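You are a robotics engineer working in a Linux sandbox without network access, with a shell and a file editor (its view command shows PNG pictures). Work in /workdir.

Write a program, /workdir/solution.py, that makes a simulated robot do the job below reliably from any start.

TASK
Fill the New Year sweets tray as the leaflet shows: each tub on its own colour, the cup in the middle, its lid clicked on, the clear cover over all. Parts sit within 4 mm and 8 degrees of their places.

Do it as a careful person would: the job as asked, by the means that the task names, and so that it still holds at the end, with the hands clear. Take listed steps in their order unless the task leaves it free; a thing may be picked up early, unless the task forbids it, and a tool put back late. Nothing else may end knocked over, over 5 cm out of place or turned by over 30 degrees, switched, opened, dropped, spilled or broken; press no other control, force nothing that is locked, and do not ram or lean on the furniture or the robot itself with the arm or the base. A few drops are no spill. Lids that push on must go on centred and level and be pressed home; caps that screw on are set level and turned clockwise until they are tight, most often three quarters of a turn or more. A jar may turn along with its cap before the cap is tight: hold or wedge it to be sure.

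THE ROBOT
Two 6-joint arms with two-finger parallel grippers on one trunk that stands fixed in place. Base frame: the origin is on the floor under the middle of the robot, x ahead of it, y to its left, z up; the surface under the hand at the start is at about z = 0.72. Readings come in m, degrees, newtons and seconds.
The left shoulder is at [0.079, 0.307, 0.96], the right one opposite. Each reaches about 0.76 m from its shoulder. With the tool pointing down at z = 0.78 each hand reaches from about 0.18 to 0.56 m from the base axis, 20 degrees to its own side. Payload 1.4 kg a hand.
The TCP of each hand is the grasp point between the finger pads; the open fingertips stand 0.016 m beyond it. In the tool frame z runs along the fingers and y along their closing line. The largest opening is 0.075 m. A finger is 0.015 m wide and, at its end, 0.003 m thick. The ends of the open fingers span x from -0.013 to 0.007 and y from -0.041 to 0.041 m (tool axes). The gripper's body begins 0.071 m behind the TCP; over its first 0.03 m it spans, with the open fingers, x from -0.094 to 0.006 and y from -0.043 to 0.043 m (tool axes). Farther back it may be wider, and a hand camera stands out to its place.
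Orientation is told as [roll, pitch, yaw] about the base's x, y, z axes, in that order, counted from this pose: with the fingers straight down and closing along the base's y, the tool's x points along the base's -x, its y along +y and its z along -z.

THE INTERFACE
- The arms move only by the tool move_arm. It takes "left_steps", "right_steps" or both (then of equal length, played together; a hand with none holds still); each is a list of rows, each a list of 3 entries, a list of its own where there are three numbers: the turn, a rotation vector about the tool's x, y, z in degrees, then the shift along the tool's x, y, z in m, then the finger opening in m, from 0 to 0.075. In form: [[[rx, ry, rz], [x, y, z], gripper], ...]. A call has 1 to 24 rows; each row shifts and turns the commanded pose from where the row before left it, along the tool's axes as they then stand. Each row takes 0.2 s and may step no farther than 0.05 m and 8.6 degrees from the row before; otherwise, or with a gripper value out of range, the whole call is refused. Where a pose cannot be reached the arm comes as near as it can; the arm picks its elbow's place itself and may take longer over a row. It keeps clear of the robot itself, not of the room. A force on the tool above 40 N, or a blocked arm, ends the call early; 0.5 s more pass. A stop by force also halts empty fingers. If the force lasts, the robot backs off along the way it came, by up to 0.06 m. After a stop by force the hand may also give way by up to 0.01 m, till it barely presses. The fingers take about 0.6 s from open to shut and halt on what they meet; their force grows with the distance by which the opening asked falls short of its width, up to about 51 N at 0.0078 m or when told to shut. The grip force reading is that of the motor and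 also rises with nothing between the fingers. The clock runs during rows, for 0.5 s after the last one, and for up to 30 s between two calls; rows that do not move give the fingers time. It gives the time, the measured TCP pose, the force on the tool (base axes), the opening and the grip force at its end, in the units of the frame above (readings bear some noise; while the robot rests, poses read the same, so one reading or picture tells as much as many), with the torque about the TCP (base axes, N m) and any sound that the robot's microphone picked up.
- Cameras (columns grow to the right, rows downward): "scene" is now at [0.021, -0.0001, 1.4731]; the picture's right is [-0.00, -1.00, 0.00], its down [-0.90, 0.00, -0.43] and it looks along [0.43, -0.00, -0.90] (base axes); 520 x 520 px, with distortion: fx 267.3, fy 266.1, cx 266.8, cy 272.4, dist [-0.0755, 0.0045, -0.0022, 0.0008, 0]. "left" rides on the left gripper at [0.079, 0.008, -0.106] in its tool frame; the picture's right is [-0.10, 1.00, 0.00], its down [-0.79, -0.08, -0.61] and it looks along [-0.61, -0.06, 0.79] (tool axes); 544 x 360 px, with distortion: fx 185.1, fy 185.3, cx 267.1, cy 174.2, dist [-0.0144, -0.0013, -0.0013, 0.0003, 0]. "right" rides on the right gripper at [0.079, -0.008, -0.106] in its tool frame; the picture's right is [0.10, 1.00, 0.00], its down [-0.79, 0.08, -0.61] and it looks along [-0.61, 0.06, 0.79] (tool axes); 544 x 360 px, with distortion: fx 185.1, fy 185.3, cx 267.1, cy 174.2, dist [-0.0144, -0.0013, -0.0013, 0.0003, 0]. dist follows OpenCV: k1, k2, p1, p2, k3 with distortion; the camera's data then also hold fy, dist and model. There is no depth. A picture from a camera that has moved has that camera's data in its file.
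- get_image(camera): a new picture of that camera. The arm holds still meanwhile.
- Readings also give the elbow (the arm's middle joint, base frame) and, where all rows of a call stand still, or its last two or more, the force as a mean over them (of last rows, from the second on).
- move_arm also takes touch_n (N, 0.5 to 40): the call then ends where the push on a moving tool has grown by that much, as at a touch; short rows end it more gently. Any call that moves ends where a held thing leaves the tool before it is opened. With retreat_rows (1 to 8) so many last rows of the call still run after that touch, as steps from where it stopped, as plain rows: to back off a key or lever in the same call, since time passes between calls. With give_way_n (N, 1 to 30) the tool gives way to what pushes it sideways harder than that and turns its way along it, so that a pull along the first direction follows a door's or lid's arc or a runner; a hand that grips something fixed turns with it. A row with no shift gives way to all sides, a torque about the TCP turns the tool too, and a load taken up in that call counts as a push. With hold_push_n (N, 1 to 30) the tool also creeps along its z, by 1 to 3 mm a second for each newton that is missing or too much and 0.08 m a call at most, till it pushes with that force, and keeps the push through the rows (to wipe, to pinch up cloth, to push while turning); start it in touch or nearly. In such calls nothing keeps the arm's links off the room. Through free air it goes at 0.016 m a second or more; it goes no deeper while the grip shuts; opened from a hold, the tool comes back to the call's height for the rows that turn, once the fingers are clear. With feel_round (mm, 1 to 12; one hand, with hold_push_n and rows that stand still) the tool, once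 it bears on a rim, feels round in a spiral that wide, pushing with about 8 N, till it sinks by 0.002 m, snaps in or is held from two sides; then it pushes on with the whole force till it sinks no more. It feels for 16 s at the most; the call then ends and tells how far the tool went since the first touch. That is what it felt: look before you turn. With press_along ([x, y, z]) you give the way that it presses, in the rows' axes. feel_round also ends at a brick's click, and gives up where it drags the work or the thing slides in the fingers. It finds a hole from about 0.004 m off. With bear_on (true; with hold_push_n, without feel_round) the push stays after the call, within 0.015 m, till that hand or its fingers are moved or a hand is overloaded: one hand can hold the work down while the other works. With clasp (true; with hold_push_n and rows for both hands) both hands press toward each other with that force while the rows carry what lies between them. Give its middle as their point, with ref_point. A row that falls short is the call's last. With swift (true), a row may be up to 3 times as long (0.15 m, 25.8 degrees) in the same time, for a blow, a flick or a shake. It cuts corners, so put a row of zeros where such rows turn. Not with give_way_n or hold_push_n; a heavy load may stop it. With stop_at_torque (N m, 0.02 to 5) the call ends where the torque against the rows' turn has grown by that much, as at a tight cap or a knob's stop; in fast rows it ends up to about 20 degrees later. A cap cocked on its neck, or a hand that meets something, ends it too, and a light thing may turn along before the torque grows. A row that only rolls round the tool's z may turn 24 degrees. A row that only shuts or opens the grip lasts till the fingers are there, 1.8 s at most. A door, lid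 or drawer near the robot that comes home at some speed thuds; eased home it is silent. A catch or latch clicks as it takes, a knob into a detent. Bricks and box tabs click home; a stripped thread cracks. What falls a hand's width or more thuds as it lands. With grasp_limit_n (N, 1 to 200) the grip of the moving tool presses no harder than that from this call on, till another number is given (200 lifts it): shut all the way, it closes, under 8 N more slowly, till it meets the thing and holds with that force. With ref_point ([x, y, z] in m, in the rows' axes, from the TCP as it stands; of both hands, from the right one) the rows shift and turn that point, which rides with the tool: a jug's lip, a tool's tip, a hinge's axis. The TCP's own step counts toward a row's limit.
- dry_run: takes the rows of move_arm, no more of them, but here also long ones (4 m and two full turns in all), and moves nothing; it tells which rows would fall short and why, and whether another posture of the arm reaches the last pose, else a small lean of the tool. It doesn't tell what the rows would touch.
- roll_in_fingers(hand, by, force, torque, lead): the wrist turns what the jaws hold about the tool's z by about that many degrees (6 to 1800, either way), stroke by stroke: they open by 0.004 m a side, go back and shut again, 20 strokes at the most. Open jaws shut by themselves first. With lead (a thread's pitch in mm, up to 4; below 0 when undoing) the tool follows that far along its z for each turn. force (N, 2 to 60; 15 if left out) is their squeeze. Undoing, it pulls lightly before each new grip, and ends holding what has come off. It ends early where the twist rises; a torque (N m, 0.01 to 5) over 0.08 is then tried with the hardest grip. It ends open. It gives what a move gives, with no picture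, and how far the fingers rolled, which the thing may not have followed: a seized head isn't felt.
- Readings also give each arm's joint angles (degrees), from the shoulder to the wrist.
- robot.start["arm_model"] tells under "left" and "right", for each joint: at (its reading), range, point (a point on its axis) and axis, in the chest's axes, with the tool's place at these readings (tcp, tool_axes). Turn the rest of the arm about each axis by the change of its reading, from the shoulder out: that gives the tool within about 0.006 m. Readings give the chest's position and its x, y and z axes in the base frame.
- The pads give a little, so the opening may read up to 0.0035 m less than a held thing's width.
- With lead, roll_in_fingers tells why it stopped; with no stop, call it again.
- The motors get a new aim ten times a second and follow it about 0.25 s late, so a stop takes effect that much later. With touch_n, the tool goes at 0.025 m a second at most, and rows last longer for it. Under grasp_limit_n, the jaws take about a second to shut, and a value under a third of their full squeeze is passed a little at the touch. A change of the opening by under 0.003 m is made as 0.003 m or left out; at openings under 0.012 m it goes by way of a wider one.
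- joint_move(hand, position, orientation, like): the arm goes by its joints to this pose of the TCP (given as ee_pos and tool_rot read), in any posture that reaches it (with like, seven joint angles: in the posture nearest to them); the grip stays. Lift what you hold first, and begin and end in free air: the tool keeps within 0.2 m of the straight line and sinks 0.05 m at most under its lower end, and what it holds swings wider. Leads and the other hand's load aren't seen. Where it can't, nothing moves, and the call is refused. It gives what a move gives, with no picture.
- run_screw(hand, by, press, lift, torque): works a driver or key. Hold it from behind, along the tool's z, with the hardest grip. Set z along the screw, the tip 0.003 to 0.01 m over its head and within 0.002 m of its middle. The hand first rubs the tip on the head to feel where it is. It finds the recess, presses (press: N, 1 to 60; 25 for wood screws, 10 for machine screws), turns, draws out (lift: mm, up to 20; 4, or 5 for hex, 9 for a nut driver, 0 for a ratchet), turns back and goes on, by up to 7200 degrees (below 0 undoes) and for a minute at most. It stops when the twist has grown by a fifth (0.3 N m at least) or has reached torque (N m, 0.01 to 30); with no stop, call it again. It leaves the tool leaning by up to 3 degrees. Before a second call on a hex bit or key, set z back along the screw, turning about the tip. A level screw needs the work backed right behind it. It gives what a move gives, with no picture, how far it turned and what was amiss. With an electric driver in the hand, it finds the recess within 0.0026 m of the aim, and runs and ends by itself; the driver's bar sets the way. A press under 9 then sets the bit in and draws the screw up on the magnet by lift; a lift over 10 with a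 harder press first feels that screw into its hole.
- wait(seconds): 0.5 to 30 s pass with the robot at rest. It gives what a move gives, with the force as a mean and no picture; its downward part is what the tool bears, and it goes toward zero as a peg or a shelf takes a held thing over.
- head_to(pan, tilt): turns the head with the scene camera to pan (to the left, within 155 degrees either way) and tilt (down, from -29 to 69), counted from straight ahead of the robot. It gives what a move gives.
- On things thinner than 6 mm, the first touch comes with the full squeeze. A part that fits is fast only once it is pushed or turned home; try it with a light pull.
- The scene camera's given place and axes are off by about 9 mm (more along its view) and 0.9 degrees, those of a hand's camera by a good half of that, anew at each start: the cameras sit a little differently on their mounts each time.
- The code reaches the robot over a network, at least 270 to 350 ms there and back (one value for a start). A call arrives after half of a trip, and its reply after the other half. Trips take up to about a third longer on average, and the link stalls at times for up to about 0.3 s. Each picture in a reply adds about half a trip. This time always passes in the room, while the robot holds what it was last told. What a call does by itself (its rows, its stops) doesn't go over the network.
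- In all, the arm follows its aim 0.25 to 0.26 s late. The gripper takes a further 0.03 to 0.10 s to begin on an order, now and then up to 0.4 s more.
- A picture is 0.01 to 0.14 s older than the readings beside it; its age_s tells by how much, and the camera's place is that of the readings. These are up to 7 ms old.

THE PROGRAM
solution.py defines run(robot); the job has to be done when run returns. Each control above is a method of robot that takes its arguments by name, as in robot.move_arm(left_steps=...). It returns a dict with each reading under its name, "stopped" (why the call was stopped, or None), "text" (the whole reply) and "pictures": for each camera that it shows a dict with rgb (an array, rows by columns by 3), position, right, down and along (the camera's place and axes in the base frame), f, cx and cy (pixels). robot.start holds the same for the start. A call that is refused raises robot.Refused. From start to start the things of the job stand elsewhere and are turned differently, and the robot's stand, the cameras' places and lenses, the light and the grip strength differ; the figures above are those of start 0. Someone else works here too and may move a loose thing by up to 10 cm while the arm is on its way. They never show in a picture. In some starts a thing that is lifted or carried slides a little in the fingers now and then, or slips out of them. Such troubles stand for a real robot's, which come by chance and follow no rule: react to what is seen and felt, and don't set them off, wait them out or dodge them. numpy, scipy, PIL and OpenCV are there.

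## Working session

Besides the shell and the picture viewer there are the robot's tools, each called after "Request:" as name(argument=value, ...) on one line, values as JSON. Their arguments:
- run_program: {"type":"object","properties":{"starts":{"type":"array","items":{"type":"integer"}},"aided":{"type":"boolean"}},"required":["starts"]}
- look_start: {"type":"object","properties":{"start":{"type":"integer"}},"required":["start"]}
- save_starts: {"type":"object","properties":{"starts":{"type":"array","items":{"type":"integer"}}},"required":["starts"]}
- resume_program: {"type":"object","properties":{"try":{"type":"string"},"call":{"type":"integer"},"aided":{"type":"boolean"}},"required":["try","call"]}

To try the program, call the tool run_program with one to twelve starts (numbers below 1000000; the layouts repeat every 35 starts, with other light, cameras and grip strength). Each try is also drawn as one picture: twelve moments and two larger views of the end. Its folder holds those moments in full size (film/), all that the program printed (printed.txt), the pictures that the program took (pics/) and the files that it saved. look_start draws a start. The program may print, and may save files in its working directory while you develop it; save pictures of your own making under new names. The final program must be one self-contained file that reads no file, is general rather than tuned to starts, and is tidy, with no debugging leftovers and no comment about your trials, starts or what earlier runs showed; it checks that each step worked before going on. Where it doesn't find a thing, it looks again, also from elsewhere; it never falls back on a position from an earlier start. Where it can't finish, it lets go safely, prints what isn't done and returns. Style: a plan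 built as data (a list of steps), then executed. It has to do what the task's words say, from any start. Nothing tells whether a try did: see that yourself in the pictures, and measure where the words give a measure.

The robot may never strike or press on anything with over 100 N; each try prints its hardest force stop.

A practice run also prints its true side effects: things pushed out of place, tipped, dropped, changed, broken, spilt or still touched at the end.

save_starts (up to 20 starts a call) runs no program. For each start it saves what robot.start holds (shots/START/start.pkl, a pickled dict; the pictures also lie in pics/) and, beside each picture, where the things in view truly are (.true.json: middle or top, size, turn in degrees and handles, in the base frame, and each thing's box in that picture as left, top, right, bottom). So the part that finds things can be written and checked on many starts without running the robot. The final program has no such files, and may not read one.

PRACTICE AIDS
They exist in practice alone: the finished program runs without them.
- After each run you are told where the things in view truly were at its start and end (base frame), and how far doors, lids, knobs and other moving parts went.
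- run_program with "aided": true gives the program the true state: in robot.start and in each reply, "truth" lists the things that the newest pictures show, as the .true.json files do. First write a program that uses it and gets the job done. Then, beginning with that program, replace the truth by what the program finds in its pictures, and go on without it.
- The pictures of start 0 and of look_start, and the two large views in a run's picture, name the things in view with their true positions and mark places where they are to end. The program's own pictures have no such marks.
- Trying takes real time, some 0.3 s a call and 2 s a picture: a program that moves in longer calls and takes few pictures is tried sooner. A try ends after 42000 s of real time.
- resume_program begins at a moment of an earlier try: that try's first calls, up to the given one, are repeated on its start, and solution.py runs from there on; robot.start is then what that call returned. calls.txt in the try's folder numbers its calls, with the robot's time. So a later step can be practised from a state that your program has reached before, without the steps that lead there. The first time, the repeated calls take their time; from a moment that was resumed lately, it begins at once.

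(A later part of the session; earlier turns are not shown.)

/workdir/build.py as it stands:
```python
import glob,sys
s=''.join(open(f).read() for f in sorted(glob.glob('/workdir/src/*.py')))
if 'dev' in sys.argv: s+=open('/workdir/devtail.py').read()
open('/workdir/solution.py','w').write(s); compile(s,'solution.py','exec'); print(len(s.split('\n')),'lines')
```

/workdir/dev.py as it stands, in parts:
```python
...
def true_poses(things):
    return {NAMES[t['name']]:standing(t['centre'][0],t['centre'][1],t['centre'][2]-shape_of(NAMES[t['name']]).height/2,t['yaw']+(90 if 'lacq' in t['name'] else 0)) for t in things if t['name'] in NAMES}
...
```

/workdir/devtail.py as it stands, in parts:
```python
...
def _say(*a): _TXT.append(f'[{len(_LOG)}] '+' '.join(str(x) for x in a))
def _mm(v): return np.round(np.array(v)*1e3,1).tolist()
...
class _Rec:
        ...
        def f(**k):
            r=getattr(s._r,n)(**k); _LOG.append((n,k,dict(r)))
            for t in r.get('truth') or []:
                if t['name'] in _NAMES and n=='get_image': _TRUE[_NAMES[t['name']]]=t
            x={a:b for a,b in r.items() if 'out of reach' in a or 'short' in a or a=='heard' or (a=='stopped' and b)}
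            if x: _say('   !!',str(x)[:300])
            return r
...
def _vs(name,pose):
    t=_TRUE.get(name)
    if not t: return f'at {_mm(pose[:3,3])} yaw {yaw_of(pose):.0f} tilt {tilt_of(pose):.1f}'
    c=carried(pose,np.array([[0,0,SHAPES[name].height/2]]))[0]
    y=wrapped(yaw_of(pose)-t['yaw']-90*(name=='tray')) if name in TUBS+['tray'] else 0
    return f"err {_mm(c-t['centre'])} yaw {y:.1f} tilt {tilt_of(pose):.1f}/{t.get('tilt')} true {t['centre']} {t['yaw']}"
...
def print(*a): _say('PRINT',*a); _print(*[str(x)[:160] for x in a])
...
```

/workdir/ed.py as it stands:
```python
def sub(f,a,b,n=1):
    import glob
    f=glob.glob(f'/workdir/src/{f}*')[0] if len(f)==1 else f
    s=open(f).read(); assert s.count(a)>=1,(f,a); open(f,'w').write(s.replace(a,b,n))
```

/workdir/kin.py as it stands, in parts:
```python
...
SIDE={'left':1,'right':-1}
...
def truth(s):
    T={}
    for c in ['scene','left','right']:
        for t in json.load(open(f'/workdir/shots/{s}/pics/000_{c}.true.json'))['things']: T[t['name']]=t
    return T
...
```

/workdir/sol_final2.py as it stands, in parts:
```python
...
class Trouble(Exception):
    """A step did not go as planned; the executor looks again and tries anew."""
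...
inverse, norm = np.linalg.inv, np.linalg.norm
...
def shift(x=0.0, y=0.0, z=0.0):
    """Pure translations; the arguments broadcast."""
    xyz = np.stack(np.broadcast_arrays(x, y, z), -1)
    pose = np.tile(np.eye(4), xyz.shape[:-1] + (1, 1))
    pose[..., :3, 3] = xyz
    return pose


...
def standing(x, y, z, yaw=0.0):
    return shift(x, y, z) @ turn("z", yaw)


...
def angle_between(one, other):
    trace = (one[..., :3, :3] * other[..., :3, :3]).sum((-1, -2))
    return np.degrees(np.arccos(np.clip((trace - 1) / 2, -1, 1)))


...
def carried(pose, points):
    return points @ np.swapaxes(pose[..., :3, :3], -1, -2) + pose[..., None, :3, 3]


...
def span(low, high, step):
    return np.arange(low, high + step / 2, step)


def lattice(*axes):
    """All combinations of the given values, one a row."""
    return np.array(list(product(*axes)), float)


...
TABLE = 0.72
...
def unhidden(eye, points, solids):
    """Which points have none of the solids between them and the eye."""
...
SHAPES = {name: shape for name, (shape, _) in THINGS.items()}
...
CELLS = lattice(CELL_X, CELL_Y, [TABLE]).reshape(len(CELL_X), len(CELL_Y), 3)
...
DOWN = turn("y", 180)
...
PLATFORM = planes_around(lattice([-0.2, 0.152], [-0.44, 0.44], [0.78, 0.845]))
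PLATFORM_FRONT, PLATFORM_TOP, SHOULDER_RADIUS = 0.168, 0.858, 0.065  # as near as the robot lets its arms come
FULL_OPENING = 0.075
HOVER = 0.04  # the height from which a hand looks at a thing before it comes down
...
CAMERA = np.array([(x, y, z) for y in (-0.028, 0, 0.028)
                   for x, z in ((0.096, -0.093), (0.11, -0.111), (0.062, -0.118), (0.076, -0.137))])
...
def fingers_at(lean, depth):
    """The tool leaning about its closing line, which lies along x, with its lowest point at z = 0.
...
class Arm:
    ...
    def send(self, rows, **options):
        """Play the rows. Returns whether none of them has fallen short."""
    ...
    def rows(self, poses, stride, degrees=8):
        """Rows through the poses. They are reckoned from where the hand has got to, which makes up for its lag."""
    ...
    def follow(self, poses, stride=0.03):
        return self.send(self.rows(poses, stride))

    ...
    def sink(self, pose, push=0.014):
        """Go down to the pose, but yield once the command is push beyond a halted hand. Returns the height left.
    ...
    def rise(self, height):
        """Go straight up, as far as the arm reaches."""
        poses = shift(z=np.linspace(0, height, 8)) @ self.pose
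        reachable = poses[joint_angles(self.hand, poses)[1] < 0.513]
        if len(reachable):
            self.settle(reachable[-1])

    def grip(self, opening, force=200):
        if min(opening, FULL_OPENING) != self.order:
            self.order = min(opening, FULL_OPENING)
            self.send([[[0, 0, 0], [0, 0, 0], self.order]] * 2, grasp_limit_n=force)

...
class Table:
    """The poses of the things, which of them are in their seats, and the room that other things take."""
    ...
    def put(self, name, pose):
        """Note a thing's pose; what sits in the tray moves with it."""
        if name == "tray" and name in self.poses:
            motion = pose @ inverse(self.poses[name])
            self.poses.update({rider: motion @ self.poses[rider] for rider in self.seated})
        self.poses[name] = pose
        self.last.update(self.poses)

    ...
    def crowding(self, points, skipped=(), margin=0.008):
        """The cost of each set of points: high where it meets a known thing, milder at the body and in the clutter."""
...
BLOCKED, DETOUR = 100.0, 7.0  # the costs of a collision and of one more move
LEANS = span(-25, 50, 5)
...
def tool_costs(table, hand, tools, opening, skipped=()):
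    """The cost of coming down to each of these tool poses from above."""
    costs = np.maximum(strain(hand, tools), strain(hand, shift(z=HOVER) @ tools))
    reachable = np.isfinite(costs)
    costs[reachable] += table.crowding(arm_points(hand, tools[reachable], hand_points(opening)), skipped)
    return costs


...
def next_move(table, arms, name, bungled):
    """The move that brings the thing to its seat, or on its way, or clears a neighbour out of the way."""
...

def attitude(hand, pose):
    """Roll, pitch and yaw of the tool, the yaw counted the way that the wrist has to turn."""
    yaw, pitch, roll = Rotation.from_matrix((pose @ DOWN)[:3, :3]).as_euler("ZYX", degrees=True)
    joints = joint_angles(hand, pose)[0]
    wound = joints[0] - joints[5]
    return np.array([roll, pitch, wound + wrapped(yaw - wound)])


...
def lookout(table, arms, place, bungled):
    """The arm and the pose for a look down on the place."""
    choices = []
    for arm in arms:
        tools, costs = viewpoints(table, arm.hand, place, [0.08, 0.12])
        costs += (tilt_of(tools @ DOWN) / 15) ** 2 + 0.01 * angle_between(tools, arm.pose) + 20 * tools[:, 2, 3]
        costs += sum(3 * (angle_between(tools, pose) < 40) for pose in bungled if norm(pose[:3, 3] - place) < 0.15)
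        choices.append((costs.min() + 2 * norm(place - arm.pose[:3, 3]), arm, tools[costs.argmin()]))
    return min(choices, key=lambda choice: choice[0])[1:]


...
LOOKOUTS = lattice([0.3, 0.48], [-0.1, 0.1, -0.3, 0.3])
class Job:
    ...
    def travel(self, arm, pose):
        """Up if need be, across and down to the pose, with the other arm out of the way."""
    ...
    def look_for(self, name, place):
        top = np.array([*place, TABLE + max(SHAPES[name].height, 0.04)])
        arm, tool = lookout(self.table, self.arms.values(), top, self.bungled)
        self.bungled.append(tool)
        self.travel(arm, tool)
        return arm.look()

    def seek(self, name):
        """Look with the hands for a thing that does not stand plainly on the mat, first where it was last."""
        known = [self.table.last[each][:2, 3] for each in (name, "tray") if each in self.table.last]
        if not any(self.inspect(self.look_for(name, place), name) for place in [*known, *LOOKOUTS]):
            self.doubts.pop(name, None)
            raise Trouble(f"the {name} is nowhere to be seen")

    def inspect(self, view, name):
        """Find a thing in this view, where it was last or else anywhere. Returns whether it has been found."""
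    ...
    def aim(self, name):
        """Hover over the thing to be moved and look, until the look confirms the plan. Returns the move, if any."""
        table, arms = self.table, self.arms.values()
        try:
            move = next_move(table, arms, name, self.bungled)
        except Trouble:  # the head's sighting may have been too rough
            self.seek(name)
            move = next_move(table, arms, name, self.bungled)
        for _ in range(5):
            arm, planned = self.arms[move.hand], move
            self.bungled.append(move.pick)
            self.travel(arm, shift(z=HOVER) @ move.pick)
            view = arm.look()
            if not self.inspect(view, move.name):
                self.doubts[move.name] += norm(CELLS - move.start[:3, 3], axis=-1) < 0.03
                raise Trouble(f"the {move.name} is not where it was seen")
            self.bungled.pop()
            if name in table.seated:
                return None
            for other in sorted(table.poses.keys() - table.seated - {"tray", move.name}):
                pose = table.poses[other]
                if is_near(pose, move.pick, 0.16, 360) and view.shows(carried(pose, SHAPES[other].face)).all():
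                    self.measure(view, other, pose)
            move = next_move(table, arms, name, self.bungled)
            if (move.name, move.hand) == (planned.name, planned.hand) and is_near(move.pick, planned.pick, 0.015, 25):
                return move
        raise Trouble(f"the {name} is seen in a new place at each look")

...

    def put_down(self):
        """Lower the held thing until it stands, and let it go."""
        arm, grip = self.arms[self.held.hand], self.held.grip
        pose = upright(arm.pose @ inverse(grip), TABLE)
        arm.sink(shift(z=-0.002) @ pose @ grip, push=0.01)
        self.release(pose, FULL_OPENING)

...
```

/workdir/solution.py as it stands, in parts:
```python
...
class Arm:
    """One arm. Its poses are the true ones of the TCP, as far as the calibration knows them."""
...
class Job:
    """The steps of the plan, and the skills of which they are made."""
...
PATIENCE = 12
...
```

```bash
cd /workdir; cp -r src src_final2; python - <<'E'
from ed import sub
sub('f','''def attitude(hand, pose):''','''def draw_way(table, arms, name):
    """The arm, and the way of its shut fingertips on the thing's top, that draws it out from under the platform."""
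    shape, pose = SHAPES[name], table.poses[name]
    x, y, z = carried(pose, shape.face).mean(0)
    steps = lattice([PLATFORM_FRONT + 0.08 - x], span(-0.08, 0.08, 0.02))
    ways = shift(*np.multiply.outer(steps.T, span(0, 1, 0.25)))
    tips = standing(max(x, PLATFORM_FRONT - 0.005), y, z, span(-120, -60, 15)) @ fingers_at(LEANS[0], 0.002)
    tools = ways[:, None] @ tips[:, None]
    costs = table.crowding(carried(ways[:, 2:] @ pose, shape.corners), [name]).max(1) + 20 * np.abs(steps[:, 1])
    costs = np.array([tool_costs(table, arm.hand, tools, 0.0, [name]).max(-1) + costs[:, None] for arm in arms])
    if costs.min() >= BLOCKED or x < PLATFORM_FRONT - 0.03:
        raise Trouble(f"no hand reaches the {name} under the platform")
    which, way, yaw = np.unravel_index(costs.argmin(), costs.shape)
    return arms[which], tools[way, yaw]


def attitude(hand, pose):''')
sub('f','''        costs += sum(3 * (angle_between(tools, pose) < 40)''','''        costs += 20 * ~unhidden(place - [0.02, 0, 0], carried(tools, CAMERA).mean(1), [PLATFORM])
        costs += sum(3 * (angle_between(tools, pose) < 40)''')
sub('g','''        known = [self.table.last[each][:2, 3] for each in (name, "tray") if each in self.table.last]
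        if not any(self.inspect(self.look_for(name, place), name) for place in [*known, *LOOKOUTS]):''','''        known = [self.table.last[each][:2, 3] for each in (name, "tray") if each in self.table.last]
        places = [*known, (PLATFORM_FRONT, known[0][1]), *LOOKOUTS]
        if not any(self.inspect(self.look_for(name, place), name) for place in places):''')
sub('g','''    def put_down(self):''','''    def draw_out(self, name):
        """Draw a thing out from under the platform, with the shut fingertips resting on it."""
        arm, way = draw_way(self.table, list(self.arms.values()), name)
        arm.grip(0)
        self.travel(arm, shift(0.03, 0, 0.025) @ way[0])
        arm.follow([shift(z=0.02) @ way[0]])
        arm.sink(shift(z=-0.008) @ way[0], push=0.008)
        motion = way[-1] @ inverse(way[0])
        arm.send(arm.rows([motion @ arm.pose], 0.006), hold_push_n=4, press_along=(-arm.pose[2, :3]).tolist())
        arm.rise(HOVER)
        arm.grip(FULL_OPENING)
        self.table.put(name, motion @ self.table.poses[name])
        self.seek(name)

    def put_down(self):''')
sub('g','''            self.seek(name)
        move = None if name in table.seated else self.aim(name)''','''            self.seek(name)
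        if table.poses[name][0, 3] < PLATFORM_FRONT + 0.025:
            return self.draw_out(name)
        move = None if name in table.seated else self.aim(name)''')
E
cat > t70.py <<'E'
from dev import *
from kin import truth
import types
np.set_printoptions(precision=3)
DIR={'green tub':30,'yellow tub':90,'brown tub':150,'white tub':-150,'orange tub':-90,'pink tub':-30}
xs=[]
for s in range(35):
    tr=truth(s); P=true_poses(tr.values() if isinstance(tr,dict) else tr); xs+=[(round(p[0,3],3),n,s) for n,p in P.items()]
print(sorted(xs)[:12])
r=np.random.default_rng(0); X=np.array([x[0] for x in xs if x[1]!='tray'])[:,None]+r.uniform(.05,.1,2000)*np.cos(r.uniform(0,6.283,2000))
print([(t,round((X<t).mean()*100,2)) for t in (.205,.193,.18,.165,.15,.138)])
tr=truth(34); arms=[types.SimpleNamespace(refuses=lambda p:False,hand=h,pose=standing(0.17,0.47*SIDE[h],0.93,50*SIDE[h])@DOWN) for h in SIDE]
for y in (-.37,-.3,-.2,-.1,0,.13,.25):
    T=Table(); T.poses={'tray':true_poses(tr.values() if isinstance(tr,dict) else tr)['tray']}; T.directions=DIR
    T.room[:]=np.minimum(T.poses['tray'][0,3]+0.14-CELLS[...,0],CELLS[...,0]-.178); T.room[-1]=1
    a,t=lookout(T,arms,np.array([.168,y,.766]),[]); print(y,a.hand,t[:3,3],attitude(a.hand,t).round(),'cam',carried(t,CAMERA).mean(0))
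    for n in ('orange tub','cup','lid'):
        T.poses[n]=standing(.16,y,TABLE,24)
        try: a,w=draw_way(T,arms,n); print('    ',n,a.hand,w[0,:3,3],w[-1,:3,3],attitude(a.hand,w[0]).round(),tool_costs(T,a.hand,w,0.,[n]).round())
        except Trouble as e: print('    ',e)
        del T.poses[n]
    for x in (.195,.205):
        o=[]
        for yaw in range(0,360,45):
            T.poses['orange tub']=standing(x,y,TABLE,yaw)
            try: m=next_move(T,arms,'orange tub',[]); o.append(f'{m.kind[:2]}{m.cost:.0f}')
            except Trouble: o.append('--')
        print('     x',x,*o)
E
OMP_NUM_THREADS=1 timeout 570 python t70.py
```

```text
[(np.float64(0.211), 'orange tub', 34), (np.float64(0.215), 'pink tub', 19), (np.float64(0.219), 'orange tub', 12), (np.float64(0.221), 'yellow tub', 7), (np.float64(0.223), 'pink tub', 17), (np.float64(0.229), 'orange tub', 30), (np.float64(0.231), 'cup', 11), (np.float64(0.232), 'cup', 32), (np.float64(0.232), 'green tub', 24), (np.float64(0.232), 'pink tub', 0), (np.float64(0.237), 'pink tub', 4), (np.float64(0.237), 'pink tub', 11)]
[(0.205, np.float64(3.65)), (0.193, np.float64(2.57)), (0.18, np.float64(1.62)), (0.165, np.float64(0.8)), (0.15, np.float64(0.32)), (0.138, np.float64(0.11))]
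-0.37 right [ 0.228 -0.368  0.871] [ -20.  -15. -135.] cam [ 0.334 -0.317  0.953]
     orange tub right [ 0.165 -0.369  0.773] [ 0.249 -0.369  0.773] [  0.  25. -30.] [37. 14.  9.  7.  2.]
     no hand reaches the cup under the platform
     no hand reaches the lid under the platform
     x 0.195 dr52 li38 li20 li39 dr51 li38 li20 li39
     x 0.205 dr34 li28 li19 li28 dr33 li28 li19 li28
-0.3 right [ 0.209 -0.285  0.879] [-20.  -0. -90.] cam [ 0.248 -0.199  0.987]
     no hand reaches the orange tub under the platform
     no hand reaches the cup under the platform
     no hand reaches the lid under the platform
     x 0.195 dr52 li38 li21 li39 dr52 li38 li21 li39
     x 0.205 dr34 li28 li19 li28 dr34 li28 li19 li28
-0.2 right [ 0.228 -0.202  0.871] [ 20. -15. 135.] cam [ 0.334 -0.253  0.953]
     orange tub right [ 0.165 -0.198  0.773] [ 0.249 -0.198  0.773] [ 0. 25. 30.] [37. 14.  9.  7.  2.]
     no hand reaches the cup under the platform
     no hand reaches the lid under the platform
     x 0.195 dr51 li39 li19 li39 dr53 li39 li19 li39
     x 0.205 dr34 li28 li19 li29 dr36 li28 li19 li29
-0.1 right [ 0.246 -0.12   0.856] [ 20. -30. 135.] cam [ 0.365 -0.183  0.907]
     orange tub left [ 0.165 -0.098  0.773] [ 0.249 -0.098  0.773] [ 0. 25. 30.] [37. 14.  9.  7.  2.]
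     no hand reaches the cup under the platform
     no hand reaches the lid under the platform
     x 0.195 dr51 se37 li19 se37 dr55 li39 li19 li39
     x 0.205 dr35 se27 li19 se28 dr37 li28 li19 li29
0 left [0.246 0.02  0.856] [ -20.  -30. -135.] cam [0.365 0.083 0.907]
     orange tub left [0.165 0.001 0.773] [0.249 0.001 0.773] [  0.  25. -30.] [37. 14.  9.  8.  4.]
     no hand reaches the cup under the platform
     no hand reaches the lid under the platform
     x 0.195 dr52 se37 li19 se37 dr55 li39 li19 li39
     x 0.205 dr35 se27 li19 se28 dr38 li28 li19 li28
0.13 right [0.238 0.09  0.856] [ 20. -30. 120.] cam [ 0.336 -0.001  0.907]
     orange tub left [0.165 0.131 0.773] [0.249 0.131 0.773] [  0.  25. -30.] [37. 14.  9.  7.  2.]
     no hand reaches the cup under the platform
     no hand reaches the lid under the platform
     x 0.195 dr51 se37 li19 se38 dr56 li39 li19 li39
     x 0.205 dr34 se28 li19 li28 dr39 li29 li19 li28
0.25 left [0.209 0.235 0.879] [20. -0. 90.] cam [0.248 0.149 0.987]
     orange tub left [0.165 0.251 0.773] [0.249 0.251 0.773] [  0.  25. -30.] [37. 14.  9.  7.  2.]
     no hand reaches the cup under the platform
     no hand reaches the lid under the platform
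     x 0.195 dr53 li39 li21 li39 dr56 li39 li21 li39
     x 0.205 dr36 li29 li19 li28 dr38 li29 li19 li28
```

```bash
cd /workdir; python - <<'E'
from ed import sub
sub('f','''tool_costs(table, arm.hand, tools, 0.0, [name]).max(-1) + costs[:, None] for arm in arms])''','''tool_costs(table, arm.hand, tools[:, :, 1:], 0.0, [name]).max(-1) + costs[:, None]
                      for arm in arms])''')
sub('g','''        arm.sink(shift(z=-0.008) @ way[0], push=0.008)
''','''        arm.sink(shift(z=way[0, 2, 3] - arm.pose[2, 3] - 0.008) @ arm.pose, push=0.008)
''')
E
sed -i 's/for x in (.195,.205)/for x in ()/' t70.py; OMP_NUM_THREADS=1 timeout 570 python t70.py | tail -28
cat >> devtail.py <<'E'
def _do(f):
    def g(j,n):
        _say('draw_out',_vs(n,j.table.poses[n])); return f(j,n)
    return g
Job.draw_out=_do(Job.draw_out)
def _sd(f):
    def g(a,rows,**k):
        r=f(a,rows,**k)
        if 'hold_push_n' in k: _say('   pushed',_mm(a.pose[:3,3]),a.reply['text'][:900])
        return r
    return g
Arm.send=_sd(Arm.send)
E
python build.py dev; cat >> solution.py <<'E'
PLAN=[("calibrate","tray"),("place","green tub"),("place","pink tub"),("place","orange tub")]; PATIENCE=4
E
```

```text
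-0.37 right [ 0.228 -0.368  0.871] [ -20.  -15. -135.] cam [ 0.334 -0.317  0.953]
     orange tub right [ 0.165 -0.369  0.773] [ 0.249 -0.369  0.773] [  0.  25. -30.] [37. 14.  9.  7.  2.]
     cup right [ 0.164 -0.371  0.785] [ 0.252 -0.371  0.785] [  0.  25. -30.] [138.  14.   9.   6.   1.]
     lid right [ 0.164 -0.371  0.75 ] [ 0.252 -0.371  0.75 ] [  0.  25. -30.] [138.  14.   9.   6.   1.]
-0.3 right [ 0.209 -0.285  0.879] [-20.  -0. -90.] cam [ 0.248 -0.199  0.987]
     orange tub right [ 0.165 -0.298  0.773] [ 0.249 -0.298  0.773] [-0. 25.  0.] [137.  14.   9.   5.   0.]
     cup right [ 0.164 -0.3    0.785] [ 0.252 -0.3    0.785] [-0. 25.  0.] [138.  14.   9.   5.   0.]
     lid right [ 0.164 -0.3    0.75 ] [ 0.252 -0.3    0.75 ] [-0. 25.  0.] [138.  14.   9.   5.   0.]
-0.2 right [ 0.228 -0.202  0.871] [ 20. -15. 135.] cam [ 0.334 -0.253  0.953]
     orange tub right [ 0.165 -0.199  0.773] [ 0.249 -0.199  0.773] [  0.  25. -30.] [37. 14.  9.  7.  2.]
     cup right [ 0.164 -0.201  0.785] [ 0.252 -0.201  0.785] [  0.  25. -30.] [138.  14.   9.   6.   1.]
     lid right [ 0.164 -0.201  0.75 ] [ 0.252 -0.201  0.75 ] [  0.  25. -30.] [138.  14.   9.   6.   1.]
-0.1 right [ 0.246 -0.12   0.856] [ 20. -30. 135.] cam [ 0.365 -0.183  0.907]
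     orange tub left [ 0.165 -0.098  0.773] [ 0.249 -0.098  0.773] [ 0. 25. 30.] [37. 14.  9.  7.  2.]
     cup left [ 0.164 -0.099  0.785] [ 0.252 -0.099  0.785] [ 0. 25. 30.] [138.  14.   9.   6.   1.]
     lid left [ 0.164 -0.099  0.75 ] [ 0.252 -0.099  0.75 ] [ 0. 25. 30.] [138.  14.   9.   6.   1.]
0 left [0.246 0.02  0.856] [ -20.  -30. -135.] cam [0.365 0.083 0.907]
     orange tub left [0.165 0.001 0.773] [0.249 0.001 0.773] [  0.  25. -30.] [37. 14.  9.  8.  4.]
     cup left [0.164 0.001 0.785] [0.252 0.001 0.785] [ 0. 25. 30.] [138.  14.   9.   6.   1.]
     lid left [ 0.164 -0.001  0.75 ] [ 0.252 -0.001  0.75 ] [  0.  25. -30.] [138.  14.   9.   6.   2.]
0.13 right [0.238 0.09  0.856] [ 20. -30. 120.] cam [ 0.336 -0.001  0.907]
     orange tub left [0.165 0.131 0.773] [0.249 0.131 0.773] [  0.  25. -30.] [37. 14.  9.  7.  2.]
     cup left [0.164 0.129 0.785] [0.252 0.129 0.785] [  0.  25. -30.] [138.  14.   9.   6.   1.]
     lid left [0.164 0.129 0.75 ] [0.252 0.129 0.75 ] [  0.  25. -30.] [138.  14.   9.   6.   1.]
0.25 left [0.209 0.235 0.879] [20. -0. 90.] cam [0.248 0.149 0.987]
     orange tub left [0.165 0.251 0.773] [0.249 0.251 0.773] [  0.  25. -30.] [37. 14.  9.  7.  2.]
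     cup left [0.164 0.249 0.785] [0.252 0.249 0.785] [  0.  25. -30.] [138.  14.   9.   6.   1.]
     lid left [0.164 0.249 0.75 ] [0.252 0.249 0.75 ] [  0.  25. -30.] [138.  14.   9.   6.   1.]
1726 lines
```

Request:
resume_program(try="029_start1014", call=234, aided=true)

```text
start 1014: the program ran to its end; ended at 832 s after 216 calls; force stops 0; side effects: none; picture: runs/031_start1014/film.png
truly, at the start (base frame, m): lacquer sweets tray middle [0.46, -0.07, 0.729], turned -90.0 degrees; candied kumquat tub middle [0.211, -0.317, 0.737], turned 23.0 degrees; coconut ribbon tub middle [0.292, -0.165, 0.737], turned -67.0 degrees; pumpkin seed tub middle [0.447, -0.246, 0.737], turned 2.0 degrees; candied ginger tub middle [0.563, -0.369, 0.737], turned 176.0 degrees; candied tamarind tub middle [0.566, -0.227, 0.737], turned 0.0 degrees; lotus seed tub middle [0.443, -0.365, 0.737], turned 159.0 degrees; melon seed cup middle [0.304, -0.055, 0.743], turned -109.0 degrees; clear tray cover middle [0.407, 0.163, 0.759], turned -88.0 degrees; gold cup lid middle [0.545, 0.048, 0.725], turned 180.0 degrees; blue phin cup middle [0.44, -0.48, 0.75], turned -90.0 degrees; small coffee glass middle [0.387, -0.56, 0.759], turned -90.0 degrees; gold phin lid middle [0.545, -0.48, 0.737], turned -90.0 degrees; small coffee glass middle [0.475, -0.565, 0.759], turned -90.0 degrees; lantern leaflet middle [0.686, 0.07, 0.853], turned 90.0 degrees
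truly, at the end (base frame, m): lacquer sweets tray middle [0.46, -0.07, 0.729], turned -90.0 degrees; candied kumquat tub middle [0.46, -0.131, 0.744], turned -90.0 degrees; coconut ribbon tub middle [0.512, -0.1, 0.744], turned -30.0 degrees; pumpkin seed tub middle [0.511, -0.041, 0.744], turned 30.0 degrees; candied ginger tub middle [0.563, -0.369, 0.737], turned 176.0 degrees; candied tamarind tub middle [0.566, -0.227, 0.737], turned 0.0 degrees; lotus seed tub middle [0.443, -0.365, 0.737], turned 159.0 degrees; melon seed cup middle [0.304, -0.055, 0.743], turned -109.0 degrees; clear tray cover middle [0.407, 0.163, 0.759], turned -88.0 degrees; gold cup lid middle [0.545, 0.048, 0.725], turned 180.0 degrees; small coffee glass middle [0.387, -0.56, 0.759], turned -90.0 degrees; brass clamp frame middle [0.183, 0.72, 0.732], turned -90.0 degrees; blue phin cup middle [0.44, -0.48, 0.75], turned -90.0 degrees; small coffee glass middle [0.475, -0.565, 0.759], turned -90.0 degrees; mailer leaflet middle [0.517, 0.505, 0.853], turned 90.0 degrees; gold phin lid middle [0.545, -0.48, 0.737], turned -90.0 degrees
```

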